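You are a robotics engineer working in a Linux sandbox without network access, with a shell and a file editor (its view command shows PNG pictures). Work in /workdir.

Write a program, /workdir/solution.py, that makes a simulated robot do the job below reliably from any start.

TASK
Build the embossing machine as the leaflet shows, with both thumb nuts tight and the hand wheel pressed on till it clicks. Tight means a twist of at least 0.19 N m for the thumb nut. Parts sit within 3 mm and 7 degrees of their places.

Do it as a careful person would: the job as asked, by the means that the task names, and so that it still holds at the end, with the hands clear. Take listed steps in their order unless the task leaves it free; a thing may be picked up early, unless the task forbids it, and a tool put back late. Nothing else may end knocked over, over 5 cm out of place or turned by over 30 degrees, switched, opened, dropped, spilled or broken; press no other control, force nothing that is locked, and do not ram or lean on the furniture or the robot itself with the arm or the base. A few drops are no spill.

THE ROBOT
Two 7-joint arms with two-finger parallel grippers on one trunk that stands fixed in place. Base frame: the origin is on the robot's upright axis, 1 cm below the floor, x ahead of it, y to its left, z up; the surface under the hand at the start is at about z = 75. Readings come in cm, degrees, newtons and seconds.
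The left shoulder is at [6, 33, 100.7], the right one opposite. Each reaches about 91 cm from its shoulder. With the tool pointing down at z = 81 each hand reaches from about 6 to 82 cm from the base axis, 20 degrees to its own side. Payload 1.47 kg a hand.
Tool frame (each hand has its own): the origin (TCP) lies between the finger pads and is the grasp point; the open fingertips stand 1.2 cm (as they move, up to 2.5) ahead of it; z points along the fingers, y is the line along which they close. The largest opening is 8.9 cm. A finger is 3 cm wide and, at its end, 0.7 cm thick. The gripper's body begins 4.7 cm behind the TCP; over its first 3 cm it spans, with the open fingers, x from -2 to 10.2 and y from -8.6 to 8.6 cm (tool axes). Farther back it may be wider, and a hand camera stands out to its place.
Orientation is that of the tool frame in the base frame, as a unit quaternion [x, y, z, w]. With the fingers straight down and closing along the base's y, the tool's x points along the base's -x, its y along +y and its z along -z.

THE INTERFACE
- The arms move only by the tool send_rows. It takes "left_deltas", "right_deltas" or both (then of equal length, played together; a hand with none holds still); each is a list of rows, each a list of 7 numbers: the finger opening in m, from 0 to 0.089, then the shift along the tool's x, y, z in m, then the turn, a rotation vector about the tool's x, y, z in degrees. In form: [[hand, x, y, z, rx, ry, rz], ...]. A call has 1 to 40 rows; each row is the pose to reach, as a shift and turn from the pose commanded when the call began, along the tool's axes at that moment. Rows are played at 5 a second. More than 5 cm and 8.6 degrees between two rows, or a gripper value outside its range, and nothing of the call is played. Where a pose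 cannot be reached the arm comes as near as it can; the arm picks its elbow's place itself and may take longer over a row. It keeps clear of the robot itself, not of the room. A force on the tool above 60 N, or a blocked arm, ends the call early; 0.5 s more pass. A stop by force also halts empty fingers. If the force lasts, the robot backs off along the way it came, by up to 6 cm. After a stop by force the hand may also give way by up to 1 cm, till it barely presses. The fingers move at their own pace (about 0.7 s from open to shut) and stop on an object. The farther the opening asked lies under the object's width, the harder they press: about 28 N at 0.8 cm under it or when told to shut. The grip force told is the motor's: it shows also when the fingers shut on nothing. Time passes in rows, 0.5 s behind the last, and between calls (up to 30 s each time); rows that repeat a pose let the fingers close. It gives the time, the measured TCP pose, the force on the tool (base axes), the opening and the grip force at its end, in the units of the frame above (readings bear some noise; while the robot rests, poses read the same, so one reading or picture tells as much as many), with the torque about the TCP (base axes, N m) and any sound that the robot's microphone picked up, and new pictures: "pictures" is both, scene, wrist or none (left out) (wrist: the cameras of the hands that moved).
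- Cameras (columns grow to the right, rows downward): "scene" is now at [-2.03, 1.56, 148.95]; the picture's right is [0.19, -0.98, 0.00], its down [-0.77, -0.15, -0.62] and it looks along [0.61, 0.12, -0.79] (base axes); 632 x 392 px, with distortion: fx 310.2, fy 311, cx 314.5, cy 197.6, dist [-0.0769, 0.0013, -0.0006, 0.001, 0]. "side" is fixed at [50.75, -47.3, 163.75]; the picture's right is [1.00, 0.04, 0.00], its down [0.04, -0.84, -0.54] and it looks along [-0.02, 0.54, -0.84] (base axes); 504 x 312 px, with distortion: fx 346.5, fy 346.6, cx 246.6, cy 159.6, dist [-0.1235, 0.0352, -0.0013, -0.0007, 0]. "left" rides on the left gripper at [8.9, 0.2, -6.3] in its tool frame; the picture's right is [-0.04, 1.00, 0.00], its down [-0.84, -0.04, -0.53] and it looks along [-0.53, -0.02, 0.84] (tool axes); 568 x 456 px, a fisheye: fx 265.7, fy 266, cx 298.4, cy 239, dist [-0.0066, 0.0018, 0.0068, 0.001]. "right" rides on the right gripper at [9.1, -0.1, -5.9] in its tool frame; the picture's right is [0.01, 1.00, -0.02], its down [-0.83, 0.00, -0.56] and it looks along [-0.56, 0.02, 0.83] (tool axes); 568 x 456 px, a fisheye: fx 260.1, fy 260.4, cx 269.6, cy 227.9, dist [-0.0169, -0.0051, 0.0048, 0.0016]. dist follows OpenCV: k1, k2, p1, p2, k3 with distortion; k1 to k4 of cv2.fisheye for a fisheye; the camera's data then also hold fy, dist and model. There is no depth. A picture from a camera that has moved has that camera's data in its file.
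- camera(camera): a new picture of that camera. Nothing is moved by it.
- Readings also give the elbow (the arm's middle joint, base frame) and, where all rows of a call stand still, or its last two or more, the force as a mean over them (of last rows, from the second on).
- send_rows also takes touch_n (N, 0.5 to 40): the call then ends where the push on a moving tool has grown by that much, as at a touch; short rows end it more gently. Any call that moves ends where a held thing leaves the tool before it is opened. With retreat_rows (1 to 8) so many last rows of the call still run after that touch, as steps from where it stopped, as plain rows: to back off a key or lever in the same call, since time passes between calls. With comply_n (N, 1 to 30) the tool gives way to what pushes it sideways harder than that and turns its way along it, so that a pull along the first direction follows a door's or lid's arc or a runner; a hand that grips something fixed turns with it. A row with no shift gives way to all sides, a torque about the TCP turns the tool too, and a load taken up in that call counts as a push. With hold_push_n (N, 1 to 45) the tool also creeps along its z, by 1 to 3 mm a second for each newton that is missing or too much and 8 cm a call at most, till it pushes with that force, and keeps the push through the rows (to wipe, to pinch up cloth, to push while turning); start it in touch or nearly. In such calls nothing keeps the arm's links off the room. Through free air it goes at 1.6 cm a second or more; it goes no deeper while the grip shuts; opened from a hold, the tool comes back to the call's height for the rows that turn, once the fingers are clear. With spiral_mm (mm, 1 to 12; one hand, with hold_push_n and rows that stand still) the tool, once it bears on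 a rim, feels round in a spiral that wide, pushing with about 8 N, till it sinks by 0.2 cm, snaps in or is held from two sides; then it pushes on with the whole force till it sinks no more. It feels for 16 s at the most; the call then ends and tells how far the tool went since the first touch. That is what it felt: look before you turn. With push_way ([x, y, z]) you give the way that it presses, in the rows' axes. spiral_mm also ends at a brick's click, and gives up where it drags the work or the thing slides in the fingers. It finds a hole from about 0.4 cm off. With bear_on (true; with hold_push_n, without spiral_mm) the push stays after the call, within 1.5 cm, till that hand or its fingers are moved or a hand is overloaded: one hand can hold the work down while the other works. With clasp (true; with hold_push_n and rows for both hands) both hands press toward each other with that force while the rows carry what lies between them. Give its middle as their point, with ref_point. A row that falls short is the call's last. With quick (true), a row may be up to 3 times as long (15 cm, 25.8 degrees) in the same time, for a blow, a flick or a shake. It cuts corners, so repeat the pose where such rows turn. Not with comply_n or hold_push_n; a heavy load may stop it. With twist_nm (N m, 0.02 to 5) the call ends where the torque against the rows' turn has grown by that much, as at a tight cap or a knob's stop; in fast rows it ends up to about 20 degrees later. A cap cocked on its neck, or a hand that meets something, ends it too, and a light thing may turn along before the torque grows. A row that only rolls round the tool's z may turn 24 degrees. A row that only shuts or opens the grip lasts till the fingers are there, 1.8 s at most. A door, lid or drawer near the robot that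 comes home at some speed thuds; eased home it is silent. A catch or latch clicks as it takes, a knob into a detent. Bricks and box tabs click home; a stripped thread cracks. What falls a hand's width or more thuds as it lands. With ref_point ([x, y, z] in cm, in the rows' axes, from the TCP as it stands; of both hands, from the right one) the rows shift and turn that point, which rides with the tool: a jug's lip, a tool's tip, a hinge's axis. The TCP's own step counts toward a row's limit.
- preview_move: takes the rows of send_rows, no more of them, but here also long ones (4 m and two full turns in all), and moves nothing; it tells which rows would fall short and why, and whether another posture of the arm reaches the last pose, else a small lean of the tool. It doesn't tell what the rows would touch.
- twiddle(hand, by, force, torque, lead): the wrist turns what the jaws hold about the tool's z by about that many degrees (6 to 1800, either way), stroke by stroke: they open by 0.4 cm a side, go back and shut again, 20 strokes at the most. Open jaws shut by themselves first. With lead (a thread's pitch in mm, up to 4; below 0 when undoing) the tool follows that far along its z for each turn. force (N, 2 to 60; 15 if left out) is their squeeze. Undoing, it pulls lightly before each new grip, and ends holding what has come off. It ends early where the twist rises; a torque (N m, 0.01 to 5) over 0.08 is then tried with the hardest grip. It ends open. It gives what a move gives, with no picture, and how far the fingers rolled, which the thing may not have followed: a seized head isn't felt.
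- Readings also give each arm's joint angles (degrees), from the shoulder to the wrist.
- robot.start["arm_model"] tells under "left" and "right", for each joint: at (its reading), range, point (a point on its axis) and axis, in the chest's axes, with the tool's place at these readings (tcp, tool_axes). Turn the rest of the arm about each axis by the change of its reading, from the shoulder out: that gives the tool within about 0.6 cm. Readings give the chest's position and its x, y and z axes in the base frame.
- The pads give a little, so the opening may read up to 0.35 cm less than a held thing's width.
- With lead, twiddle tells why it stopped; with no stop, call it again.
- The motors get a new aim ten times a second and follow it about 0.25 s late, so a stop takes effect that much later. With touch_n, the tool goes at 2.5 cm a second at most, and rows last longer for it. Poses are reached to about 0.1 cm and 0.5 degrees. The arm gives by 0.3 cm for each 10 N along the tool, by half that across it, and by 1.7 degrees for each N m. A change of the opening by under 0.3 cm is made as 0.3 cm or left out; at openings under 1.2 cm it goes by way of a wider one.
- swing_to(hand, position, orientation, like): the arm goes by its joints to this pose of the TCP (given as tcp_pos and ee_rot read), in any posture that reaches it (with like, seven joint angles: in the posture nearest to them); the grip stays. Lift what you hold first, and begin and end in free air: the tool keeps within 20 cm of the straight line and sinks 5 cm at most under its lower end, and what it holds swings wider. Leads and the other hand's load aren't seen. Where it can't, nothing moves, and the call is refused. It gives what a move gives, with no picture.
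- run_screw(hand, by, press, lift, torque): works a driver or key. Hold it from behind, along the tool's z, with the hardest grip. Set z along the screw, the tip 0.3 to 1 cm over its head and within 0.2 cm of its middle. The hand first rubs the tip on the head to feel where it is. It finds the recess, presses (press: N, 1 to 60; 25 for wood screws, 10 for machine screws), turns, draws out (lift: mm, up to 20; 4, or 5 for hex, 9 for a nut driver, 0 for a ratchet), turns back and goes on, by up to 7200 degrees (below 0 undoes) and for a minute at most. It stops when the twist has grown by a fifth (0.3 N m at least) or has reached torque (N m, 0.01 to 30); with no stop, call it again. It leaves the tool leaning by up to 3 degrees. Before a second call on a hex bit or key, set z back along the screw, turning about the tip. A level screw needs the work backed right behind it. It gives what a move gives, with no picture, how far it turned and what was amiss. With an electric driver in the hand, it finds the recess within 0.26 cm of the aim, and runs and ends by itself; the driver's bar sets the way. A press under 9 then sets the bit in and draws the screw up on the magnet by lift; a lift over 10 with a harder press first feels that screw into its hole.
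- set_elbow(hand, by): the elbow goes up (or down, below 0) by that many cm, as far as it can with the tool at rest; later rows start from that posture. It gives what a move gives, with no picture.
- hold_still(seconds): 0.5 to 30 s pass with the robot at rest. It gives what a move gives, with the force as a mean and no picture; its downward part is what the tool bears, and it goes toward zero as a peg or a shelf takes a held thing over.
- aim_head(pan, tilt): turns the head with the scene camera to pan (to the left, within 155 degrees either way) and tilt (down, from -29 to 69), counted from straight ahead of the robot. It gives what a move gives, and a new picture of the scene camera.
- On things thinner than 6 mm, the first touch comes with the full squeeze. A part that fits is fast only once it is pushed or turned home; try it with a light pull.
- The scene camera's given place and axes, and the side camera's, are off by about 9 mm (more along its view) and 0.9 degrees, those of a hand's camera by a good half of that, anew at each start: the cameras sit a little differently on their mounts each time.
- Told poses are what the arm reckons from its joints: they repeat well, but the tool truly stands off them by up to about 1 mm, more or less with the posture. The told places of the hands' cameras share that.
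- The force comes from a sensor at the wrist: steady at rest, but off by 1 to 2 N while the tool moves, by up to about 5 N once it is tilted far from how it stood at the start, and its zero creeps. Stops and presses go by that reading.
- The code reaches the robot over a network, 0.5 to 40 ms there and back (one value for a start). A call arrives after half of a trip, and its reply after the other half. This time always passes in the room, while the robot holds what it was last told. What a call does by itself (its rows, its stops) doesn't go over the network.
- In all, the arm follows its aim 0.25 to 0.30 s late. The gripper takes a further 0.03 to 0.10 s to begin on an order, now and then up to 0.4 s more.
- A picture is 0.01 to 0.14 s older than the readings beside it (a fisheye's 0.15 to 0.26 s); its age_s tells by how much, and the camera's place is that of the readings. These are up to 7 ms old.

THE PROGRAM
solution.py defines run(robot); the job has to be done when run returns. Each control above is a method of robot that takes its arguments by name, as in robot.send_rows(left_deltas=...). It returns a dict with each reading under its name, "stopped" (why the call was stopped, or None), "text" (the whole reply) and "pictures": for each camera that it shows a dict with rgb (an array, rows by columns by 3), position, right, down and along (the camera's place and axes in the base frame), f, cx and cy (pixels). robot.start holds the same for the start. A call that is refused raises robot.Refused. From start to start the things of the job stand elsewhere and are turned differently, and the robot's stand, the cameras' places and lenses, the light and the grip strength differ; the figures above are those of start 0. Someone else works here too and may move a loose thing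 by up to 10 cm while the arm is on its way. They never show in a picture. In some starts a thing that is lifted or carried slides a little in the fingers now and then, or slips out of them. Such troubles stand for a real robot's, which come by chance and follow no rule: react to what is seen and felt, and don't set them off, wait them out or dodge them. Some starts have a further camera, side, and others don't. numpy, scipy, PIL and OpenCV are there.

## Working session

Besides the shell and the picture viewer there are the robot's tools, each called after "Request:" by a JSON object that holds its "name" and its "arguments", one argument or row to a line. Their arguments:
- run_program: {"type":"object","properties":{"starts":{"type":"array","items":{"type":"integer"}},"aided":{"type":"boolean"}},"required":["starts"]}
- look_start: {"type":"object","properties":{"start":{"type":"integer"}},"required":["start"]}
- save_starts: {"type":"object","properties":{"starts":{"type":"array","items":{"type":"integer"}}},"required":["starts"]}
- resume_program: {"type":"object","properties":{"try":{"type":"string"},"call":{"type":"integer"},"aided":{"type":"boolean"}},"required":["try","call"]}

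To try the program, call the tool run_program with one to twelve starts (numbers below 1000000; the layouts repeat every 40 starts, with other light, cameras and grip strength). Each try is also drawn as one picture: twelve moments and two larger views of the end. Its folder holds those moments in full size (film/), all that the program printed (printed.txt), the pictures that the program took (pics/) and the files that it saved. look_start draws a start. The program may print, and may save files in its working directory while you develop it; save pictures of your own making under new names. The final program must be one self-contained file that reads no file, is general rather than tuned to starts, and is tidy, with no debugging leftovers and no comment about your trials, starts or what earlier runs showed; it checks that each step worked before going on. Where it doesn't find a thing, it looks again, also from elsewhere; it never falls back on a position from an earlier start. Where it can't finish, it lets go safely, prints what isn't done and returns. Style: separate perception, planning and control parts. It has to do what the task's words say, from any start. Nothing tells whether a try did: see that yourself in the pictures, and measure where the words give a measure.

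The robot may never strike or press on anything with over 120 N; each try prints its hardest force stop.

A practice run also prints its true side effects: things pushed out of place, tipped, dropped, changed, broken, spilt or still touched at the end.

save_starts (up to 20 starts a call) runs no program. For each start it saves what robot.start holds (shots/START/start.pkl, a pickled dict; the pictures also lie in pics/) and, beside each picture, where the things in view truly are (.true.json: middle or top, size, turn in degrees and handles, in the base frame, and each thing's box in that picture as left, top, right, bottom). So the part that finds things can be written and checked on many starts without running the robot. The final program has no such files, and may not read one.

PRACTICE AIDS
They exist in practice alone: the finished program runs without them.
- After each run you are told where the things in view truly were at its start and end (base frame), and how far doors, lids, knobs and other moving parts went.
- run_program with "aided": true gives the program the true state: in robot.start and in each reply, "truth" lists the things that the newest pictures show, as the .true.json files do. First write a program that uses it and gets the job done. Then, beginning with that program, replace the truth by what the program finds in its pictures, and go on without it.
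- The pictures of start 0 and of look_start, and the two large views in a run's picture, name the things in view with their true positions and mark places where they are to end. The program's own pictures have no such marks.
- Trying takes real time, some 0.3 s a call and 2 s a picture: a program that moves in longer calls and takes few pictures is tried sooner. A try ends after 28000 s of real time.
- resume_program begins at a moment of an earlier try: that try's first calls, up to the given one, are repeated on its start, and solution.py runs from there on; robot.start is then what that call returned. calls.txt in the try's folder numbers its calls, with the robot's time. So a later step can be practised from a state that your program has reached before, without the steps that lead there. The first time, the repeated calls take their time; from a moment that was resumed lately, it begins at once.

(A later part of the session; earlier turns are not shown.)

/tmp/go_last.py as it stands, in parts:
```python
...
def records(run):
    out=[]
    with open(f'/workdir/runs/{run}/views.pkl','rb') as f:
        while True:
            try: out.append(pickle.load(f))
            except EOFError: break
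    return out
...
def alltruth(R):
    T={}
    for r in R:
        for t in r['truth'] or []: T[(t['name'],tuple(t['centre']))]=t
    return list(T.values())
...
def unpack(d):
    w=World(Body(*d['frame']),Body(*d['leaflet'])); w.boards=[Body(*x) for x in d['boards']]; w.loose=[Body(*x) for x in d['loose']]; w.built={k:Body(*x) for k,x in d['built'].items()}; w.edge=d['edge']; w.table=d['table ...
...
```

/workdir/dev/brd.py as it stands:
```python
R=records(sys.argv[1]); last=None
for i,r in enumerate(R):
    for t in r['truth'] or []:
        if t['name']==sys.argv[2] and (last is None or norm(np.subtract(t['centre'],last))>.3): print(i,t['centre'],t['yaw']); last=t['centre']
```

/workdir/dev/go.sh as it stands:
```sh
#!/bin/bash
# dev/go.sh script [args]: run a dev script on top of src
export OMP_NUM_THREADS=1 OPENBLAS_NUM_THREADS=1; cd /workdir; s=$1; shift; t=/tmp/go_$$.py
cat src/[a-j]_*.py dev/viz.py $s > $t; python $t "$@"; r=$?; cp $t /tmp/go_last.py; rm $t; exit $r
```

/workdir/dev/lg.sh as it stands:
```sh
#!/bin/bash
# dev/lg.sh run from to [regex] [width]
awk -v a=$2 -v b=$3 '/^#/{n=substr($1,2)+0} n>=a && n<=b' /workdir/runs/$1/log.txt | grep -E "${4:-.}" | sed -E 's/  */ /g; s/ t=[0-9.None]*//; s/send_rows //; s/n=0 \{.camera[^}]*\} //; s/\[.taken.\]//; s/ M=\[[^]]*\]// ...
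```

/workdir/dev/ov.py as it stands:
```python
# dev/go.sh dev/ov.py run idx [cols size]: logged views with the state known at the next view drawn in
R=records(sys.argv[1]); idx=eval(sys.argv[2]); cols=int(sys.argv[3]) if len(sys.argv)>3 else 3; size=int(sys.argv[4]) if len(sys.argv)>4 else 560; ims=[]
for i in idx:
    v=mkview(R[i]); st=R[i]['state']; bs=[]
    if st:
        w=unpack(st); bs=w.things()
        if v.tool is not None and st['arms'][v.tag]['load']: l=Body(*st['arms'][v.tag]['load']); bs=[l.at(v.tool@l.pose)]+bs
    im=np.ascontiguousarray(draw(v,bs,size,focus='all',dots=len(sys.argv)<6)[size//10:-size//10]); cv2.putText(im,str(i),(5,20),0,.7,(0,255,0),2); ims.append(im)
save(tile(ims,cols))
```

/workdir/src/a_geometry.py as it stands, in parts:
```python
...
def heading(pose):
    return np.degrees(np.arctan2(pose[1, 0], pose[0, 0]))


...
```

Request:
{"name": "run_program", "arguments": {
  "starts": [74,75,76,77,80,81,82,83,84,85],
  "aided": true
}}

```text
start 74: the program ran to its end; ended at 1503 s after 845 calls; force stops 0; side effects: none; picture: runs/048_start74/film.png
truly, at the start (base frame, cm): long roller middle [62.3, 23.2, 77.3], turned -12.0 degrees; short roller middle [68.6, 22.5, 77.3], turned -12.0 degrees; top bridge middle [78.1, 19.3, 77.3], turned -105.0 degrees; bearing block middle [55.2, -25.8, 76.3], turned 13.0 degrees; bearing block middle [57.3, -29.8, 76.3], turned 104.0 degrees; bearing block middle [61.2, -43.6, 76.3], turned -133.0 degrees; bearing block middle [67.6, -34.4, 76.3], turned -44.0 degrees; feed platform middle [71.5, -26.2, 77.3], turned 34.0 degrees; feed platform middle [75.1, -36.4, 77.3], turned 155.0 degrees; thumb nut middle [62.4, -37.8, 76.0], turned 137.0 degrees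; thumb nut middle [67.1, -42.6, 76.0], turned -88.0 degrees; hand wheel middle [62.5, -29.0, 78.5], turned 104.0 degrees; fittings board middle [67.1, -33.4, 77.3], turned -76.0 degrees
truly, at the end (base frame, cm): long roller middle [62.2, -4.5, 79.2], turned -34.0 degrees; short roller middle [62.6, -3.8, 82.1], turned -33.0 degrees; top bridge middle [62.5, -4.1, 85.8], turned -124.0 degrees; bearing block middle [59.8, -8.1, 80.6], turned -123.0 degrees; bearing block middle [59.9, -8.1, 83.5], turned -123.0 degrees; bearing block middle [65.2, 0.1, 80.6], turned 57.0 degrees; bearing block middle [65.3, 0.1, 83.5], turned 57.0 degrees; feed platform middle [67.0, -6.9, 78.4], turned 57.0 degrees; feed platform middle [58.2, -1.1, 78.4], turned 57.0 degrees; thumb nut middle [64.0, 1.3, 85.9], turned 64.0 degrees; thumb nut middle [61.1, -9.3, 85.9], turned -124.0 degrees; hand wheel middle [57.9, -11.1, 79.2], turned -33.0 degrees
The nut is tightened to 0.32 N m.
The nut is tightened to 0.31 N m.
The machine is built.

start 75: the program ran to its end; ended at 1656 s after 864 calls; force stops 0; side effects: none; picture: runs/048_start75/film.png
truly, at the start (base frame, cm): long roller middle [55.0, 41.0, 76.7], turned -172.0 degrees; short roller middle [61.7, 42.7, 76.7], turned -172.0 degrees; top bridge middle [69.2, 45.6, 76.7], turned -83.0 degrees; bearing block middle [71.5, -7.7, 75.5], turned -23.0 degrees; bearing block middle [56.6, -6.6, 75.5], turned -59.0 degrees; bearing block middle [66.2, -15.4, 75.5], turned -140.0 degrees; bearing block middle [62.6, -15.6, 75.5], turned -178.0 degrees; feed platform middle [72.1, -0.7, 76.3], turned -113.0 degrees; feed platform middle [75.4, -16.0, 76.6], turned 114.0 degrees; thumb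 nut middle [60.1, -10.8, 75.3], turned -74.0 degrees; thumb nut middle [69.7, -18.0, 75.3], turned 71.0 degrees; hand wheel middle [64.1, -5.0, 78.0], turned 94.0 degrees; fittings board middle [68.2, -10.6, 76.6], turned -86.0 degrees; embosser frame middle [62.7, 16.7, 80.1], turned -70.0 degrees
truly, at the end (base frame, cm): long roller middle [57.5, 14.5, 78.7], turned 141.0 degrees; short roller middle [58.0, 15.1, 81.8], turned 141.0 degrees; top bridge middle [57.8, 14.9, 85.9], turned 51.0 degrees; bearing block middle [54.5, 10.8, 83.4], turned -129.0 degrees; bearing block middle [61.3, 19.1, 80.3], turned 51.0 degrees; bearing block middle [54.5, 10.8, 80.3], turned -129.0 degrees; bearing block middle [61.3, 19.1, 83.4], turned 51.0 degrees; feed platform middle [62.3, 11.3, 77.9], turned 51.0 degrees; feed platform middle [53.3, 18.5, 77.9], turned 51.0 degrees; thumb nut middle [60.0, 20.4, 86.0], turned -23.0 degrees; thumb nut middle [55.6, 9.3, 86.0], turned 108.0 degrees; hand wheel middle [52.1, 7.8, 78.7], turned -37.0 degrees
The nut is tightened to 0.36 N m.
The nut is tightened to 0.37 N m.
The machine is built.

start 76: the program ran to its end; ended at 1631 s after 854 calls; force stops 0; side effects: none; picture: runs/048_start76/film.png
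truly, at the start (base frame, cm): long roller middle [56.6, 34.5, 77.7], turned 11.0 degrees; short roller middle [63.3, 36.6, 77.7], turned -169.0 degrees; top bridge middle [71.8, 38.0, 77.7], turned -90.0 degrees; bearing block middle [67.7, -13.3, 76.6], turned 175.0 degrees; bearing block middle [59.1, -14.6, 76.6], turned -106.0 degrees; bearing block middle [68.8, -17.0, 76.6], turned 36.0 degrees; bearing block middle [61.2, -21.1, 76.6], turned -131.0 degrees; feed platform middle [71.8, -6.1, 77.6], turned 170.0 degrees; feed platform middle [75.7, -19.2, 77.6], turned 21.0 degrees; thumb nut middle [64.3, -17.1, 76.3], turned 124.0 degrees; thumb nut middle [68.0, -22.0, 76.3], turned -3.0 degrees; hand wheel middle [63.0, -11.0, 78.9], turned 112.0 degrees; embosser frame middle [65.8, 12.9, 81.0], turned -110.0 degrees; roller board middle [64.2, 36.5, 76.1], turned -79.0 degrees
truly, at the end (base frame, cm): long roller middle [58.7, 9.9, 79.6], turned -25.0 degrees; short roller middle [59.0, 10.6, 82.7], turned 155.0 degrees; top bridge middle [58.9, 10.2, 86.6], turned 65.0 degrees; bearing block middle [61.1, 15.1, 84.2], turned 65.0 degrees; bearing block middle [56.7, 5.6, 81.2], turned -116.0 degrees; bearing block middle [56.7, 5.7, 84.2], turned -115.0 degrees; bearing block middle [61.1, 15.1, 81.2], turned 66.0 degrees; feed platform middle [53.8, 12.6, 78.8], turned 66.0 degrees; feed platform middle [63.9, 8.0, 78.8], turned 65.0 degrees; thumb nut middle [59.6, 16.0, 86.7], turned 80.0 degrees; thumb nut middle [58.1, 4.5, 86.7], turned 41.0 degrees; hand wheel middle [55.2, 2.2, 79.6], turned -24.0 degrees
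The nut is tightened to 0.32 N m.
The nut is tightened to 0.33 N m.
The machine is built.

start 77: the program ran to its end; ended at 1448 s after 793 calls; force stops 0; side effects: none; picture: runs/048_start77/film.png
truly, at the start (base frame, cm): long roller middle [57.1, 23.0, 76.8], turned 163.0 degrees; short roller middle [63.6, 21.8, 76.8], turned 163.0 degrees; top bridge middle [71.0, 13.2, 76.5], turned 1.0 degrees; bearing block middle [57.8, -23.0, 75.7], turned 104.0 degrees; bearing block middle [55.7, -25.9, 75.7], turned 67.0 degrees; bearing block middle [62.2, -37.0, 75.7], turned 124.0 degrees; bearing block middle [52.3, -38.5, 75.7], turned -167.0 degrees; feed platform middle [72.5, -25.4, 76.5], turned -139.0 degrees; feed platform middle [74.4, -38.9, 76.5], turned -48.0 degrees; thumb nut middle [60.5, -32.6, 75.5], turned 32.0 degrees; thumb nut middle [58.1, -37.7, 75.5], turned 42.0 degrees; hand wheel middle [62.3, -27.3, 78.0], turned 67.0 degrees; roller board middle [64.3, 21.3, 75.3], turned -107.0 degrees; embosser frame middle [62.8, -6.2, 80.1], turned -87.0 degrees; fittings board middle [63.4, -33.8, 76.7], turned -113.0 degrees
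truly, at the end (base frame, cm): long roller middle [59.2, -7.3, 78.8], turned -178.0 degrees; short roller middle [59.2, -6.6, 81.7], turned -178.0 degrees; top bridge middle [59.3, -6.9, 85.6], turned 92.0 degrees; bearing block middle [59.3, -12.1, 83.2], turned -88.0 degrees; bearing block middle [59.0, -1.7, 83.2], turned 91.0 degrees; bearing block middle [59.4, -12.0, 80.2], turned -88.0 degrees; bearing block middle [59.0, -1.6, 80.2], turned 92.0 degrees; feed platform middle [64.6, -6.7, 78.0], turned 92.0 degrees; feed platform middle [53.7, -7.0, 78.0], turned -88.0 degrees; thumb nut middle [57.3, -1.5, 85.7], turned 77.0 degrees; thumb nut middle [61.1, -12.3, 85.7], turned -92.0 degrees; hand wheel middle [59.5, -15.6, 78.8], turned 2.0 degrees
The nut is tightened to 0.34 N m.
thumb nut at the wheel end: the fingers missed the nut
The nut is tightened to 0.33 N m.
The machine is built.

start 80: the program ran to its end; ended at 1444 s after 809 calls; force stops 0; side effects: none; picture: runs/048_start80/film.png
truly, at the start (base frame, cm): long roller middle [42.2, 40.1, 77.6], turned 3.0 degrees; short roller middle [48.6, 41.1, 77.6], turned 3.0 degrees; top bridge middle [58.4, 42.2, 77.6], turned -129.0 degrees; bearing block middle [50.4, -4.0, 76.5], turned 172.0 degrees; bearing block middle [46.9, -12.7, 76.5], turned 24.0 degrees; bearing block middle [55.3, -19.9, 76.5], turned -116.0 degrees; bearing block middle [46.0, -18.9, 76.5], turned 107.0 degrees; feed platform middle [62.5, -10.6, 77.5], turned 122.0 degrees; feed platform middle [62.5, -22.6, 77.5], turned -104.0 degrees; thumb nut middle [50.6, -13.7, 76.3], turned -143.0 degrees; thumb nut middle [50.3, -23.6, 76.3], turned -153.0 degrees; hand wheel middle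 [54.0, -9.0, 78.8], turned 77.0 degrees; roller board middle [49.8, 40.9, 76.1], turned -87.0 degrees; fittings board middle [56.1, -15.1, 77.5], turned -103.0 degrees; embosser frame middle [62.7, 18.7, 80.8], turned -130.0 degrees
truly, at the end (base frame, cm): long roller middle [49.7, 12.2, 79.5], turned 141.0 degrees; short roller middle [50.2, 12.7, 82.4], turned 141.0 degrees; top bridge middle [50.1, 12.5, 86.2], turned 51.0 degrees; bearing block middle [46.8, 8.6, 83.9], turned -129.0 degrees; bearing block middle [53.2, 16.5, 81.0], turned 51.0 degrees; bearing block middle [46.9, 8.6, 81.0], turned -130.0 degrees; bearing block middle [53.2, 16.5, 83.9], turned 51.0 degrees; feed platform middle [45.8, 16.0, 78.7], turned -129.0 degrees; feed platform middle [54.2, 9.2, 78.7], turned -129.0 degrees; thumb nut middle [52.0, 17.8, 86.3], turned 106.0 degrees; thumb nut middle [48.0, 7.3, 86.3], turned 142.0 degrees; hand wheel middle [44.6, 5.8, 79.5], turned 140.0 degrees; roller board middle [49.7, 40.9, 76.1], turned -87.0 degrees
The nut is tightened to 0.35 N m.
The nut is tightened to 0.33 N m.
The machine is built.

start 81: the program ran to its end; ended at 1548 s after 814 calls; force stops 1, the hardest at 60 N; side effects: none; picture: runs/048_start81/film.png
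truly, at the start (base frame, cm): long roller middle [62.3, 38.9, 76.5], turned -1.0 degrees; short roller middle [68.4, 39.5, 76.5], turned -1.0 degrees; top bridge middle [77.5, 30.9, 75.9], turned 67.0 degrees; bearing block middle [66.1, -6.3, 75.5], turned -49.0 degrees; bearing block middle [67.0, -12.9, 75.5], turned 29.0 degrees; bearing block middle [65.7, -16.2, 75.5], turned 151.0 degrees; bearing block middle [68.6, -20.0, 75.5], turned -23.0 degrees; feed platform middle [81.3, -9.9, 76.4], turned 70.0 degrees; feed platform middle [77.9, -19.2, 76.4], turned -26.0 degrees; thumb nut middle [70.1, -16.8, 75.3], turned -66.0 degrees; thumb nut middle [84.3, -16.4, 75.3], turned -97.0 degrees; hand wheel middle [72.0, -10.1, 77.6], turned 91.0 degrees
truly, at the end (base frame, cm): long roller middle [63.3, 6.0, 78.3], turned 7.0 degrees; short roller middle [63.2, 6.7, 81.0], turned 7.0 degrees; top bridge middle [63.3, 6.4, 84.6], turned -83.0 degrees; bearing block middle [62.6, 11.2, 79.7], turned 97.0 degrees; bearing block middle [63.8, 1.8, 82.4], turned -83.0 degrees; bearing block middle [62.6, 11.2, 82.4], turned 98.0 degrees; bearing block middle [63.8, 1.8, 79.7], turned -83.0 degrees; feed platform middle [58.2, 5.8, 77.5], turned 97.0 degrees; feed platform middle [68.3, 7.0, 77.5], turned -83.0 degrees; thumb nut middle [61.0, 11.2, 84.7], turned 98.0 degrees; thumb nut middle [65.4, 1.6, 84.7], turned 155.0 degrees; hand wheel middle [64.2, -1.6, 78.3], turned -173.0 degrees
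looking at the table: the right arm did not arrive: stopped in row 5 (right hand): the force on the tool passed its limit at 60 N (the readings are from after the stop); the commanded pose is now the measured one
The nut is tightened to 0.35 N m.
The nut is tightened to 0.33 N m.
The machine is built.

start 82: the program ran to its end; ended at 1428 s after 770 calls; force stops 0; side effects: none; picture: runs/048_start82/film.png
truly, at the start (base frame, cm): long roller middle [54.4, 11.5, 77.1], turned 165.0 degrees; short roller middle [61.0, 10.5, 77.1], turned 165.0 degrees; top bridge middle [68.3, 1.4, 76.6], turned 74.0 degrees; bearing block middle [49.3, -32.6, 76.0], turned -147.0 degrees; bearing block middle [42.5, -33.0, 76.0], turned -79.0 degrees; bearing block middle [52.1, -50.3, 76.0], turned -118.0 degrees; bearing block middle [47.6, -51.1, 76.0], turned -87.0 degrees; feed platform middle [57.3, -37.4, 77.0], turned -90.0 degrees; feed platform middle [58.7, -49.3, 77.0], turned 82.0 degrees; thumb nut middle [53.0, -45.8, 75.7], turned 130.0 degrees; thumb nut middle [44.9, -48.6, 75.7], turned -13.0 degrees; hand wheel middle [48.1, -37.2, 78.3], turned 86.0 degrees; embosser frame middle [56.6, -12.8, 80.3], turned -122.0 degrees; roller board middle [61.8, 10.0, 75.5], turned -105.0 degrees; fittings board middle [51.2, -43.0, 77.0], turned -94.0 degrees; embosser leaflet middle [85.8, -16.0, 87.6], turned -109.0 degrees
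truly, at the end (base frame, cm): long roller middle [56.3, -13.2, 79.0], turned 148.0 degrees; short roller middle [56.7, -12.6, 82.0], turned 148.0 degrees; top bridge middle [56.6, -12.8, 85.8], turned -122.0 degrees; bearing block middle [59.3, -8.4, 80.5], turned 59.0 degrees; bearing block middle [53.9, -17.1, 80.5], turned -122.0 degrees; bearing block middle [53.9, -17.1, 83.5], turned -122.0 degrees; bearing block middle [59.3, -8.4, 83.5], turned 58.0 degrees; feed platform middle [51.9, -9.9, 78.2], turned 58.0 degrees; feed platform middle [61.1, -15.7, 78.2], turned 58.0 degrees; thumb nut middle [58.0, -7.3, 85.9], turned -54.0 degrees; thumb nut middle [55.1, -18.4, 85.9], turned 150.0 degrees; hand wheel middle [52.0, -20.3, 79.0], turned -31.0 degrees; fittings board middle [51.2, -43.0, 77.0], turned -94.0 degrees
The nut is tightened to 0.33 N m.
The nut is tightened to 0.32 N m.
The machine is built.

start 83: the program ran to its end; ended at 1548 s after 812 calls; force stops 0; side effects: none; picture: runs/048_start83/film.png
truly, at the start (base frame, cm): long roller middle [57.2, 30.5, 77.2], turned -176.0 degrees; short roller middle [64.1, 31.8, 77.2], turned -176.0 degrees; top bridge middle [71.3, 30.7, 77.2], turned -89.0 degrees; bearing block middle [59.2, -12.1, 76.0], turned -14.0 degrees; bearing block middle [60.8, -19.4, 76.0], turned 62.0 degrees; bearing block middle [62.0, -25.8, 76.0], turned -121.0 degrees; bearing block middle [56.3, -28.9, 76.0], turned -123.0 degrees; feed platform middle [75.6, -16.8, 77.1], turned 170.0 degrees; feed platform middle [79.0, -27.9, 77.1], turned -65.0 degrees; thumb nut middle [70.1, -25.0, 75.7], turned 144.0 degrees; thumb nut middle [65.5, -30.9, 75.7], turned 176.0 degrees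; hand wheel middle [65.5, -15.9, 78.5], turned 81.0 degrees; roller board middle [65.1, 31.5, 75.5], turned -86.0 degrees; fittings board middle [68.3, -22.4, 77.1], turned -99.0 degrees; embosser frame middle [73.3, 7.0, 80.7], turned -104.0 degrees
truly, at the end (base frame, cm): long roller middle [58.4, 3.2, 79.3], turned 164.0 degrees; short roller middle [58.6, 4.0, 82.4], turned 164.0 degrees; top bridge middle [58.5, 3.7, 86.6], turned 75.0 degrees; bearing block middle [60.0, 9.0, 80.8], turned 75.0 degrees; bearing block middle [60.0, 9.1, 84.0], turned 74.0 degrees; bearing block middle [57.0, -1.5, 84.0], turned -106.0 degrees; bearing block middle [57.0, -1.4, 80.8], turned -105.0 degrees; feed platform middle [64.2, 2.1, 78.4], turned -106.0 degrees; feed platform middle [52.9, 5.3, 78.4], turned -106.0 degrees; thumb nut middle [58.3, 9.8, 86.7], turned -105.0 degrees; thumb nut middle [58.7, -2.4, 86.7], turned 84.0 degrees; hand wheel middle [56.0, -5.3, 79.3], turned -15.0 degrees
thumb nut at the gear end: the part slipped out of the fingers
The nut is tightened to 0.38 N m.
The nut is tightened to 0.40 N m.
The machine is built.

start 84: the program ran to its end; ended at 1638 s after 890 calls; force stops 0; side effects: none; picture: runs/048_start84/film.png
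truly, at the start (base frame, cm): long roller middle [51.7, 30.6, 77.5], turned 177.0 degrees; short roller middle [58.5, 31.0, 77.5], turned 177.0 degrees; top bridge middle [67.0, 31.3, 77.4], turned -109.0 degrees; bearing block middle [47.9, -17.0, 76.3], turned 64.0 degrees; bearing block middle [60.4, -23.2, 76.3], turned 26.0 degrees; bearing block middle [52.3, -31.8, 76.3], turned -157.0 degrees; bearing block middle [59.3, -28.7, 76.3], turned 174.0 degrees; feed platform middle [62.1, -15.4, 77.1], turned -100.0 degrees; feed platform middle [67.2, -24.7, 77.4], turned -39.0 degrees; thumb nut middle [55.3, -25.8, 76.1], turned 175.0 degrees; thumb nut middle [56.5, -32.0, 76.1], turned -175.0 degrees; hand wheel middle [52.9, -20.0, 78.7], turned 100.0 degrees; embosser frame middle [56.6, 3.5, 80.8], turned -43.0 degrees; roller board middle [59.4, 30.7, 75.9], turned -93.0 degrees; fittings board middle [57.5, -24.9, 77.4], turned -80.0 degrees
truly, at the end (base frame, cm): long roller middle [57.3, 2.9, 79.5], turned -134.0 degrees; short roller middle [56.7, 3.5, 82.5], turned -134.0 degrees; top bridge middle [57.0, 3.2, 86.4], turned -44.0 degrees; bearing block middle [60.6, -0.3, 81.0], turned -45.0 degrees; bearing block middle [53.1, 6.9, 81.0], turned 137.0 degrees; bearing block middle [60.7, -0.4, 84.0], turned -44.0 degrees; bearing block middle [53.1, 7.0, 84.0], turned 136.0 degrees; feed platform middle [53.1, -0.7, 78.6], turned -44.0 degrees; feed platform middle [60.8, 7.3, 78.6], turned 136.0 degrees; thumb nut middle [51.7, 5.9, 86.5], turned -98.0 degrees; thumb nut middle [62.2, 0.6, 86.5], turned -88.0 degrees; hand wheel middle [63.3, -2.9, 79.5], turned -134.0 degrees
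lower bearing block at the gear end: the fingers missed the block
The nut is tightened to 0.32 N m.
thumb nut at the wheel end: the fingers missed the nut
The nut is tightened to 0.32 N m.
The machine is built.

start 85: the program ran to its end; ended at 2290 s after 1141 calls; force stops 0; side effects: none; picture: runs/048_start85/film.png
truly, at the start (base frame, cm): long roller middle [42.8, 43.2, 76.8], turned -1.0 degrees; short roller middle [49.0, 43.9, 76.8], turned -1.0 degrees; top bridge middle [58.5, 37.4, 76.3], turned -104.0 degrees; bearing block middle [55.9, -2.2, 75.7], turned 54.0 degrees; bearing block middle [51.4, -9.8, 75.1], turned -17.0 degrees; bearing block middle [55.5, -9.3, 75.7], turned 159.0 degrees; bearing block middle [56.2, -14.3, 75.7], turned 91.0 degrees; feed platform middle [72.1, -2.3, 76.7], turned -88.0 degrees; feed platform middle [76.8, -17.5, 76.4], turned -63.0 degrees; thumb nut middle [66.7, -9.3, 75.5], turned -77.0 degrees; thumb nut middle [63.3, -15.5, 75.5], turned -32.0 degrees; hand wheel middle [61.8, -3.1, 77.9], turned 87.0 degrees; embosser frame middle [54.9, 18.9, 79.8], turned -24.0 degrees; fittings board middle [64.9, -8.4, 76.7], turned -93.0 degrees; roller board middle [50.0, 43.6, 75.3], turned -91.0 degrees
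truly, at the end (base frame, cm): long roller middle [48.7, 16.0, 78.5], turned 61.0 degrees; short roller middle [48.1, 16.3, 81.3], turned 61.0 degrees; top bridge middle [48.3, 16.2, 84.9], turned -29.0 degrees; bearing block middle [52.5, 13.9, 79.9], turned -29.0 degrees; feed platform middle [50.7, 20.7, 77.8], turned 151.0 degrees; feed platform middle [45.8, 11.8, 77.8], turned -29.0 degrees; thumb nut middle [53.5, 15.2, 85.0], turned -109.0 degrees; thumb nut middle [43.0, 17.3, 85.0], turned -70.0 degrees; hand wheel middle [59.2, 6.1, 76.3], turned -42.0 degrees; roller board middle [50.0, 43.6, 75.3], turned -91.0 degrees
short roller: the short roller is not where it was
The nut is tightened to 0.31 N m.
thumb nut at the wheel end: the fingers missed the nut
The nut is tightened to 0.29 N m.
hand wheel: the left arm does not reach
hand wheel: the fingers met something on their way to the wheel
hand wheel: the left arm does not reach
hand wheel: the wheel is not where it was
hand wheel: the left arm does not reach
hand wheel: the wheel is not where it was
hand wheel: there is no way to take the hand wheel to its place
Not done: hand wheel
```

```bash
cd /workdir; dev/lg.sh 048_start81 0 45 | grep -v hold_still | cut -c1-170 | head -48
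```

```text
#1 left n=18 p=[32.02, 41.97, 112.05] F=[-0.27, 0.18, -0.59] w=8.88/0.1 q=[33, -48, -29, 123, -22, 100, -92] 
#2 swing_to left n=0 p=[31.99, 41.95, 111.99] F=[-0.2, -0.1, -0.2] w=8.88/0.1 q=[-17, -38, -1, 125, -1, 93, -119] 
#3 right n=13 p=[31.99, -41.98, 112.0] F=[-0.14, 0.12, -0.29] w=8.88/0.1 q=[-22, -38, 2, 125, 1, 93, 119] 
#4 aim_head right n=0 {'pan': 0.0, 'tilt': 47.0} p=[32.0, -41.99, 112.0] F=[0.1, -0.1, -0.4] w=8.88/0.1 q=[-22, -38, 2, 125, 1, 93, 119] 
#5 left n=29 p=[66.03, 5.38, 94.46] F=[-0.12, -0.35, -0.43] w=8.88/0.1 q=[16, 43, 16, 60, -11, 78, -111] 
#6 swing_to left n=0 p=[65.99, 5.37, 94.45] F=[0.2, -0.1, -0.5] w=8.88/0.1 q=[25, 42, 0, 61, 0, 77, -116] 
#8 camera left view 1 
#9 left n=17 p=[69.48, 12.49, 88.01] F=[-0.05, -0.36, -0.15] w=4.04/0.2 q=[28, 46, -16, 66, 12, 70, -38] 
#10 swing_to left n=0 p=[69.47, 12.55, 88.0] F=[-0.4, -0.2, -0.6] w=4.04/0.0 q=[18, 45, 1, 66, -1, 69, -31] 
#12 camera left view 2 
#13 left n=22 p=[72.52, 12.34, 89.61] F=[-0.2, -0.22, -0.67] w=8.88/0.1 q=[25, 56, -18, 46, 15, 80, 83] 
#14 swing_to left n=0 p=[72.55, 12.4, 89.58] F=[0.3, -0.5, -0.5] w=8.88/0.2 q=[17, 55, -1, 46, 1, 79, 88] 
#16 camera left view 3 
#17 left n=30 p=[32.06, 42.05, 111.93] F=[-0.46, -0.14, -0.73] w=8.88/0.0 q=[-4, -39, -10, 125, -6, 93, 95] 
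#18 right n=33 p=[68.54, 2.9, 91.73] F=[-0.23, 0.34, -0.32] w=8.88/0.2 q=[17, 44, 20, 68, -15, 55, 124] 
#19 swing_to right n=0 p=[68.57, 2.89, 91.8] F=[-0.1, -0.1, -0.5] w=8.88/0.0 q=[30, 43, -1, 68, 2, 54, 116] 
#21 camera right view 4 
#22 right n=37 p=[71.2, 5.45, 88.03] F=[-1.39, 0.02, 3.91] w=4.0/0.6 q=[16, 58, 31, 53, -30, 60, -81] 
#23 right n=2 p=[71.26, 5.39, 91.36] F=[0.1, -0.2, -0.6] w=3.96/0.1 q=[16, 57, 32, 49, -29, 64, -82] 
#24 swing_to right n=0 p=[71.17, 5.39, 91.66] F=[0.6, 0.0, -0.3] w=3.96/0.0 q=[30, 54, 2, 48, -1, 62, -93] 
#25 right n=5 p=[71.19, 5.45, 88.03] F=[-6.02, -3.76, 17.17] w=3.96/0.1 q=[30, 55, 2, 54, -1, 56, -92] ['stops so far: 1, the hardest at 60 N', 'stopped in row 5 (right h
>> TROUBLE the right arm did not arrive: stopped in row 5 (right hand): the force on the tool passed its limit at 60 N (the readings are from after the stop)
#26 right n=36 p=[32.03, -41.99, 111.98] F=[-0.07, -0.21, -0.29] w=3.96/0.0 q=[1, -39, -12, 125, -8, 94, -82] ['stops so far: 1, the hardest at 60 N']
#27 aim_head right n=0 {'pan': 0.0, 'tilt': 47.0} p=[32.05, -41.99, 111.99] F=[0.3, -0.3, -0.1] w=3.96/0.0 q=[1, -39, -12, 125, -8, 94, -82] ['stops so far: 1, the hardes
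#28 left n=29 p=[71.49, 12.98, 94.37] F=[0.16, -0.19, -0.31] w=8.88/0.0 q=[15, 51, 4, 46, -3, 84, 87] ['stops so far: 1, the hardest at 60 N']
#30 camera left view 6 
#31 left n=32 p=[70.59, 7.52, 86.21] F=[0.28, -0.31, -0.58] w=3.96/0.0 q=[8, 57, 29, 53, -25, 75, -80] ['stops so far: 1, the hardest at 60 N']
#32 swing_to left n=0 p=[70.67, 7.52, 86.15] F=[0.5, -0.6, -0.3] w=3.96/0.2 q=[21, 54, 1, 53, -1, 73, -89] ['stops so far: 1, the hardest at 60 N']
#34 camera left view 7 
#35 left n=13 p=[69.32, 9.8, 91.81] F=[-0.04, -0.28, -0.41] w=8.84/0.1 q=[10, 32, 13, 86, -9, 47, -146] ['stops so far: 1, the hardest at 60 N']
#37 camera left view 8 
#38 left n=29 p=[32.0, 41.91, 112.13] F=[-0.21, -0.33, -0.79] w=8.84/0.0 q=[-12, -38, -4, 124, -3, 94, -116] ['stops so far: 1, the hardest at 60 N']
#39 right n=34 p=[59.15, 0.7, 89.66] F=[-0.22, -0.37, -0.38] w=8.88/0.1 q=[35, 23, 8, 110, 99, -9, -94] ['stops so far: 1, the hardest at 60 N']
#40 right n=17 p=[59.4, 0.32, 93.45] F=[0.2, -0.3, 0.0] w=8.88/0.1 q=[58, 17, -23, 120, 41, 6, -34] ['stops so far: 1, the hardest at 60 N']
#41 swing_to right n=0 p=[59.14, 0.67, 93.53] F=[0.4, 0.2, -0.2] w=8.88/0.1 q=[92, 30, -59, 116, 88, 15, -67] ['stops so far: 1, the hardest at 60 N']
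#42 right n=5 p=[59.14, 0.52, 89.46] F=[0.2, -0.06, -0.4] w=8.88/0.0 q=[88, 34, -54, 115, 103, 15, -80] ['stops so far: 1, the hardest at 60 N']
#44 camera right view 9 
#45 right n=27 p=[69.02, 7.2, 85.92] F=[0.15, 0.07, -0.39] w=3.96/0.0 q=[58, 64, -53, 57, 53, 63, -50] ['stops so far: 1, the hardest at 60 N']
```

```bash
cd /workdir && grep -n "=====" runs/048_start85/log.txt | tail -16 | cut -c1-100; dev/go.sh dev/brd.py 048_start85 "embosser frame" | tail -8
```

```text
821:>> ===== thumb nut at the wheel end call 636 cpu 78
883:>> ===== rear feed platform call 687 cpu 79
918:>> ===== rear feed platform hover call 713 cpu 83
929:>> ===== front feed platform call 719 cpu 86
962:>> ===== front feed platform hover call 743 cpu 89
973:>> ===== hand wheel call 749 cpu 93
1004:>> ===== hand wheel hover call 771 cpu 96
1006:>> ===== hand wheel call 771 cpu 96
1075:>> ===== hand wheel call 829 cpu 106
1172:>> ===== hand wheel hover call 908 cpu 118
1174:>> ===== hand wheel call 908 cpu 118
1201:>> ===== hand wheel call 929 cpu 121
1335:>> ===== hand wheel hover call 1042 cpu 160
1337:>> ===== hand wheel call 1042 cpu 160
1364:>> ===== hand wheel call 1063 cpu 163
1437:>> ===== built call 1127 cpu 223
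1 [54.9, 18.9, 79.8] -24.0
15 [49.1, 12.4, 79.8] -29.0
182 [48.3, 16.2, 79.8] -29.0
```

```bash
cd /workdir && dev/go.sh dev/brd.py 048_start81 "embosser frame" | head -4; cat > /tmp/w.py <<'E'
R=records('048_start81')
for i in (1,2,3,4,6,7,8,9):
    w=unpack(R[i]['state']); print(i,w.frame.middle,heading(w.frame.pose),w.frame.scale)
print([t for t in alltruth(R[:8]) if 'leaflet' in t['name']])
E
dev/go.sh /tmp/w.py; dev/go.sh dev/ov.py 048_start81 "[0,1,2,4,5,6]" 3 500
```

```text
1 [71.1, 9.0, 79.5] -118.0
20 [61.6, 5.0, 79.5] -83.0
85 [61.5, 4.7, 79.5] -83.0
106 [63.2, 6.4, 79.5] -83.0
1 [69.693  8.366 80.4  ] -119.29632122902507 1.0
2 [71.693  9.866 78.9  ] -119.99999999999999 1.0
3 [71.693  9.866 78.9  ] -119.99999999999999 1.0
4 [71.693  9.866 78.9  ] -119.99999999999999 1.0
6 [69.831  8.521 80.4  ] -120.01156055887503 1.0
7 [70.831  8.021 78.9  ] -119.99999999999999 1.0
8 [70.831  8.021 78.9  ] -119.99999999999999 1.0
9 [70.831  8.021 78.9  ] -119.99999999999999 1.0
[{'name': 'embosser leaflet', 'centre': [104.1, 18.7, 87.3], 'size': [42.0, 19.3, 26.5], 'yaw': -87.0, 'tilt': 0, 'foot_top_z': [74.0, 100.5]}]
```

View /workdir/dev/m.png

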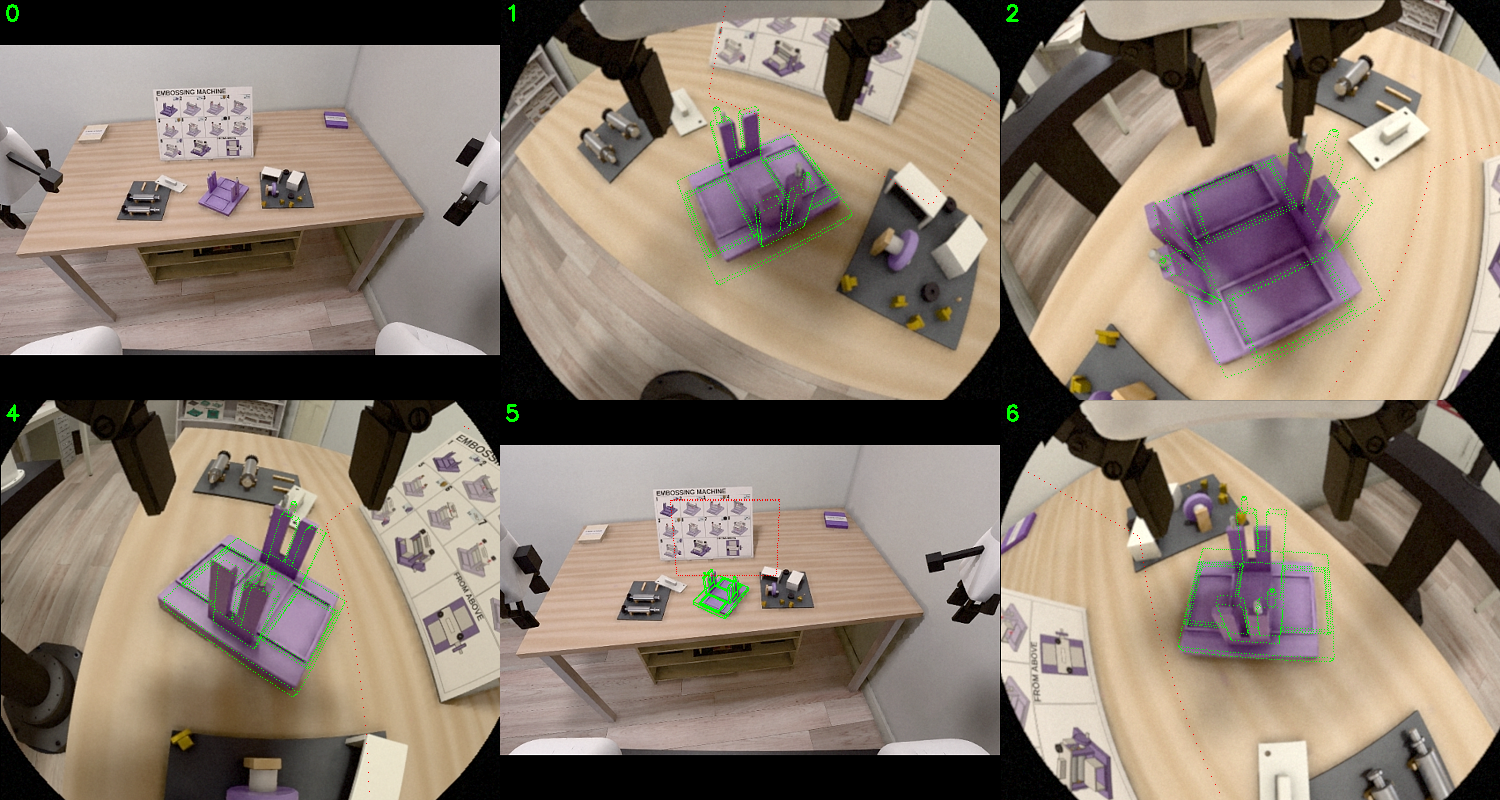

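```bash
cd /workdir && dev/lg.sh 048_start85 749 1130 ">>|touch" 175 | cut -c1-175 | head -90
```

```text
>> frame 0.43 [ 0.02 0.04 -0. 0. 0. 0.21] e [-0.07 -0.12 -0.01] yaw 0.6 tilt 0
>> frame moved? 0.44 [ 0.02 0.04 -0. 0. 0. 0.25] e [-0.07 -0.13 -0.01] yaw 0.5 tilt 0
>> sits 0.81 [-0.01 -0.06 0.11] [-0.58 -0.21 0.01] e [-0.08 -0.02 0.13] yaw -0.4 tilt 0
>> ===== hand wheel call 749 cpu 93
>> tight way 1.01 1.55 3.0
>> sight wheel 0.68 [ 0.02 -0.02 0. -0.01 0. 0.2 ] e [-0.04 -0.11 0.05] yaw -0.3 tilt 93
>> sight wheel 0.7 [-0. -0.01 -0. 0. -0. -0.03] e [-0.03 -0.11 0.05] yaw -0.3 tilt 93
#760 right n=15 {'touch_n': 4.0} p=[61.86, -3.5, 79.38] F=[-0.08, 0.65, -0.38] w=6.24/0.0 q=[18, 39, 9, 93, 8, 42, 111] 
#761 right n=5 {'touch_n': 4.0} p=[61.88, -3.38, 79.09] F=[0.16, 0.92, -0.22] w=6.24/0.0 q=[18, 40, 9, 94, 8, 42, 111] 
#763 right n=13 {'touch_n': 12.0} p=[61.69, -6.49, 80.97] F=[0.12, 0.82, -0.42] w=4.89/27.6 q=[15, 35, 9, 97, 9, 43, 108] 
>> weight wheel 0.24
>> load 0.78 [-0. 0.02 0.01 -0. 0. -0. ] e [ 0.05 -0.04 0. ] yaw -28.4 tilt 91
>> frame 0.78 [-0.23 -0.09 -0. 0. 0. 0.79] e [ 0.15 -0.04 -0.01] yaw -0.2 tilt 0
>> load 0.77 [-0.05 -0.01 -0.02 0. 0.01 -0. ] e [ 0.15 -0.03 0.08] yaw -28.4 tilt 91
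>> frame 0.72 [ 0. -0.03 -0. 0. 0. 0.34] e [ 0.15 -0.01 -0.01] yaw -0.6 tilt 0
>> ===== hand wheel hover call 771 cpu 96
>> TROUBLE the left arm does not reach
>> ===== hand wheel call 771 cpu 96
>> load 0.81 [ 0.05 -0.01 0.05 0. -0. -0. ] e [-0.01 0.06 0.08] yaw 1.5 tilt 52
#779 right n=20 {'touch_n': 4.0} p=[62.26, 7.09, 77.47] F=[-0.3, 0.5, 0.9] w=4.89/27.9 q=[31, 44, 4, 96, 34, 17, -57] ["stopped in row 19 (right hand) touch
>> frame 0.71 [ 0.13 0.01 0.01 0. 0. -0.76] e [ 0.03 -0.01 -0.02] yaw 0.2 tilt 0
>> sits 0.16 [-0.04 0.05 -0.04] [-0.07 2.24 -0.65] e [ 4.77 1.92 -2.29] yaw -21.8 tilt 50
>> sight wheel 0.79 [ -0.25 0.87 0.06 -14.91 -5.24 16.44] e [-0.06 0.01 0.05] yaw -43.4 tilt 50
>> sight wheel 0.76 [ 0.01 -0.03 -0.03 0.03 -0.02 0.03] e [-0.09 -0.02 0.05] yaw -43.4 tilt 50
#802 left n=15 {'touch_n': 4.0} p=[61.62, 6.79, 77.73] F=[-0.44, -0.17, 0.25] w=6.31/0.0 q=[22, 44, 8, 84, -18, 57, 121] 
#803 left n=4 {'touch_n': 4.0} p=[61.54, 6.86, 77.38] F=[-0.22, -0.33, 0.3] w=6.31/0.1 q=[22, 44, 8, 86, -18, 56, 122] 
#805 left n=8 {'touch_n': 12.0} p=[61.54, 6.86, 79.95] F=[-0.39, -0.42, 0.1] w=4.8/27.9 q=[22, 42, 8, 85, -18, 58, 121] 
>> weight wheel 0.18
>> load 0.75 [ 0.01 -0.01 0.01 0. -0.01 -0. ] e [ 0.02 -0.04 0.05] yaw 44.5 tilt 51
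#812 left n=20 {'touch_n': 4.0} p=[61.65, 7.49, 77.44] F=[-0.4, 0.0, 0.6] w=4.8/28.1 q=[26, 36, 0, 102, -6, 34, 31] ["stopped in row 18 (left hand) touch
>> sight wheel 0.63 [-0.22 -0.34 -0.05 3.69 -3.18 -5.69] e [-0.04 0.04 0.11] yaw -32.1 tilt 49
>> sight wheel 0.56 [-0.01 0. 0.01 -0.11 -0.02 -0.12] e [-0.03 0.04 0.11] yaw -32.0 tilt 49
#826 right n=15 {'touch_n': 4.0} p=[61.51, 6.87, 78.71] F=[0.0, 0.1, 0.8] w=6.29/0.2 q=[31, 43, 6, 94, -30, 26, 63] ["stopped in row 12 (right hand) touch
#827 right n=40 {'touch_n': 4.0} p=[60.9, 6.79, 80.0] F=[0.0, 0.5, 0.8] w=6.29/0.0 q=[32, 40, 6, 96, -30, 26, 64] 
#828 right n=19 {'touch_n': 4.0} p=[61.38, 6.88, 78.78] F=[0.2, 0.3, 0.9] w=6.29/0.2 q=[32, 42, 6, 94, -30, 25, 64] ["stopped in row 12 (right hand) touch
>> TROUBLE the fingers met something on their way to the wheel
>> ===== hand wheel call 829 cpu 106
>> frame 0.72 [-0.01 0.03 0.01 0. 0. 0.16] e [ 0.04 -0.04 -0.03] yaw 0.0 tilt 0
>> sits 0.19 [-0.08 0.1 0.06] [-0.03 2.21 1.77] e [ 5.77 1.72 -2.3 ] yaw -11.0 tilt 49
>> sight wheel 0.64 [-0.03 0.05 0.02 -0.02 -0. -0.02] e [0.02 0.02 0.11] yaw -31.9 tilt 49
>> sight wheel 0.64 [ 0. -0.03 0. 0.02 0. 0.02] e [0.01 0.04 0.11] yaw -32.0 tilt 49
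#850 left n=15 {'touch_n': 4.0} p=[62.59, 7.52, 77.76] F=[-0.28, -0.78, 0.03] w=6.29/0.0 q=[21, 44, -2, 86, 21, 54, -16] 
#851 left n=4 {'touch_n': 4.0} p=[62.59, 7.51, 77.45] F=[-0.43, -0.8, 0.35] w=6.29/0.0 q=[21, 44, -2, 86, 21, 54, -16] 
#853 left n=7 {'touch_n': 12.0} p=[62.64, 7.54, 79.95] F=[-0.22, -0.79, 0.06] w=4.89/27.8 q=[21, 42, -2, 85, 21, 57, -15] 
>> weight wheel -0.04
>> load 0.83 [ 0.13 -0. 0.01 0. 0. -0. ] e [-0.03 -0.05 0.02] yaw -2.0 tilt 51
#860 left n=21 {'touch_n': 4.0} p=[62.4, 7.61, 77.54] F=[-0.5, -0.5, 0.3] w=4.89/27.9 q=[24, 39, -1, 96, 7, 40, 138] ["stopped in row 19 (left hand) touch
>> sight wheel 0.72 [ -0.19 0.83 0.02 -13.7 -3.74 12.96] e [-0.06 0.03 0.05] yaw -43.4 tilt 50
>> sight wheel 0.77 [-0.07 0.01 -0.06 -3.97 -0.52 0.11] e [-0.07 0.02 0.14] yaw -43.9 tilt 50
#876 left n=15 {'touch_n': 4.0} p=[61.68, 7.16, 77.79] F=[-0.23, -0.61, 0.08] w=6.31/0.2 q=[28, 38, -4, 97, 6, 41, -22] 
#877 left n=5 {'touch_n': 4.0} p=[61.74, 7.02, 77.48] F=[-0.3, -0.74, 0.09] w=6.31/0.0 q=[28, 39, -4, 96, 6, 41, -21] 
#879 left n=8 {'touch_n': 12.0} p=[61.79, 7.02, 80.01] F=[-0.42, -0.55, -0.34] w=4.8/28.4 q=[28, 36, -4, 96, 6, 44, -21] 
>> weight wheel 0.55
>> load 0.74 [ 0.09 -0.01 0.03 -0. 0.02 -0. ] e [-0.06 -0.01 0.05] yaw 44.1 tilt 51
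#883 left n=20 {'touch_n': 4.0} p=[62.44, 7.6, 77.52] F=[-0.1, -0.8, 0.2] w=4.8/28.2 q=[22, 39, 1, 96, 5, 40, -40] ["stopped in row 18 (left hand) touch
>> sight wheel 0.64 [-0.16 -0.31 -0.04 2.54 -2.84 -5.55] e [-0.01 -0.04 0.07] yaw -32.5 tilt 49
>> sight wheel 0.64 [ 0.01 0.01 -0.01 -0.06 -0.01 -0.07] e [ 0.01 -0.03 0.07] yaw -32.4 tilt 49
#897 right n=15 {'touch_n': 4.0} p=[63.15, 7.16, 77.78] F=[0.48, 0.06, -0.11] w=6.29/0.0 q=[29, 68, -1, 44, 23, 74, -95] 
#898 right n=5 {'touch_n': 4.0} p=[63.15, 7.24, 77.46] F=[0.44, -0.2, 0.29] w=6.29/0.1 q=[28, 69, 0, 41, 23, 76, -95] 
#900 right n=7 {'touch_n': 12.0} p=[63.1, 7.24, 79.94] F=[0.47, 0.06, -0.1] w=4.84/27.7 q=[28, 67, 0, 41, 23, 78, -95] 
>> weight wheel 0.56
>> load 0.65 [ 0.01 0.01 -0.01 -0. 0.01 0. ] e [ 0.16 -0.02 0.02] yaw -0.7 tilt 91
>> frame 0.69 [-0.16 0. -0. 0. 0. -0.1 ] e [ 0.2 -0.04 -0.02] yaw 0.1 tilt 0
>> load 0.66 [ 0.01 -0.02 -0.02 -0. 0. -0. ] e [ 0.06 -0.01 0.01] yaw -0.3 tilt 90
>> frame 0.64 [-0.06 0.05 0. 0. 0. -0.48] e [ 0.26 -0.09 -0.03] yaw 0.6 tilt 0
>> ===== hand wheel hover call 908 cpu 118
>> TROUBLE the left arm does not reach
>> ===== hand wheel call 908 cpu 118
>> load 0.61 [ 0. 0.01 -0.01 -0. 0. -0. ] e [ 0.07 -0.04 0.11] yaw -44.1 tilt 52
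#913 right n=19 {'touch_n': 4.0} p=[62.1, 7.53, 78.41] F=[0.8, 0.5, 0.5] w=4.84/28.1 q=[46, 47, -10, 86, -9, 33, 47] ["stopped in row 12 (right hand) touch
>> frame 0.72 [ 0.26 -0.05 0.01 0. 0. 0.64] e [-0. -0.04 -0.03] yaw -0.0 tilt 0
>> sits 0.17 [-0.06 0.06 0.03] [-0.19 2.48 -0.78] e [ 6.51 0.31 -2.31] yaw -41.0 tilt 50
>> sight wheel 0.16 [ -0.62 -1.56 0. 0.26 -3.35 -10.23] e [ 0.53 -0.14 0.33] yaw 33.7 tilt 50
>> TROUBLE the wheel is not where it was
>> ===== hand wheel call 929 cpu 121
>> frame 0.73 [-0. -0.02 0.01 0. 0. -0.07] e [-0. -0.02 -0.04] yaw 0.0 tilt 0
>> sits 0.14 [-0.07 0.07 0.05] [-0.2 -0.04 2.48] e [ 6.51 0.35 -2.31] yaw -41.0 tilt 50
>> found wheel [(0.21, 39, [53.4, 6.3, 77.9])]
>> found wheel [(0.17, 0, [55.9, 10.2, 78.9])]
>> found wheel [(0.5, 22, [62.4, 5.7, 76.2])]
>> sight wheel 0.78 [ 0.05 -0.03 -0.05 -2.87 -18.64 7.7 ] e [ 0.04 -0.02 0.09] yaw -16.5 tilt 50
>> sight wheel 0.75 [ 0.04 0.01 0.01 0.24 -0.28 -0.03] e [ 0.01 -0.02 0.05] yaw -16.5 tilt 50
#984 left n=15 {'touch_n': 4.0} p=[62.65, 5.69, 77.86] F=[-0.11, -0.56, 0.2] w=6.29/0.0 q=[22, 47, 3, 79, 5, 59, 141] 
#985 left n=4 {'touch_n': 4.0} p=[62.6, 5.59, 77.57] F=[-0.27, -0.53, 0.17] w=6.29/0.0 q=[21, 47, 3, 79, 5, 58, 141] 
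#987 left n=8 {'touch_n': 12.0} p=[62.62, 5.63, 80.09] F=[-0.37, -0.59, -0.34] w=4.89/27.9 q=[21, 45, 3, 79, 5, 61, 141] 
>> weight wheel 0.55
>> load 0.71 [-0.03 0.01 -0.01 -0. -0.01 -0.02] e [-0.04 -0.08 0.02] yaw -0.6 tilt 51
#994 left n=19 {'touch_n': 4.0} p=[62.42, 7.57, 77.63] F=[-0.5, -0.3, 0.3] w=4.89/28.1 q=[23, 41, 1, 91, 0, 47, -36] ["stopped in row 18 (left hand) touch
>> sight wheel 0.76 [ -0.21 0.8 -0. -16.95 -4.52 13.64] e [-0.05 -0.05 0.07] yaw -43.6 tilt 50
>> sight wheel 0.79 [-0.04 0. -0.03 -3.94 -0.43 -0. ] e [-0.06 -0.06 0.12] yaw -43.9 tilt 50
```

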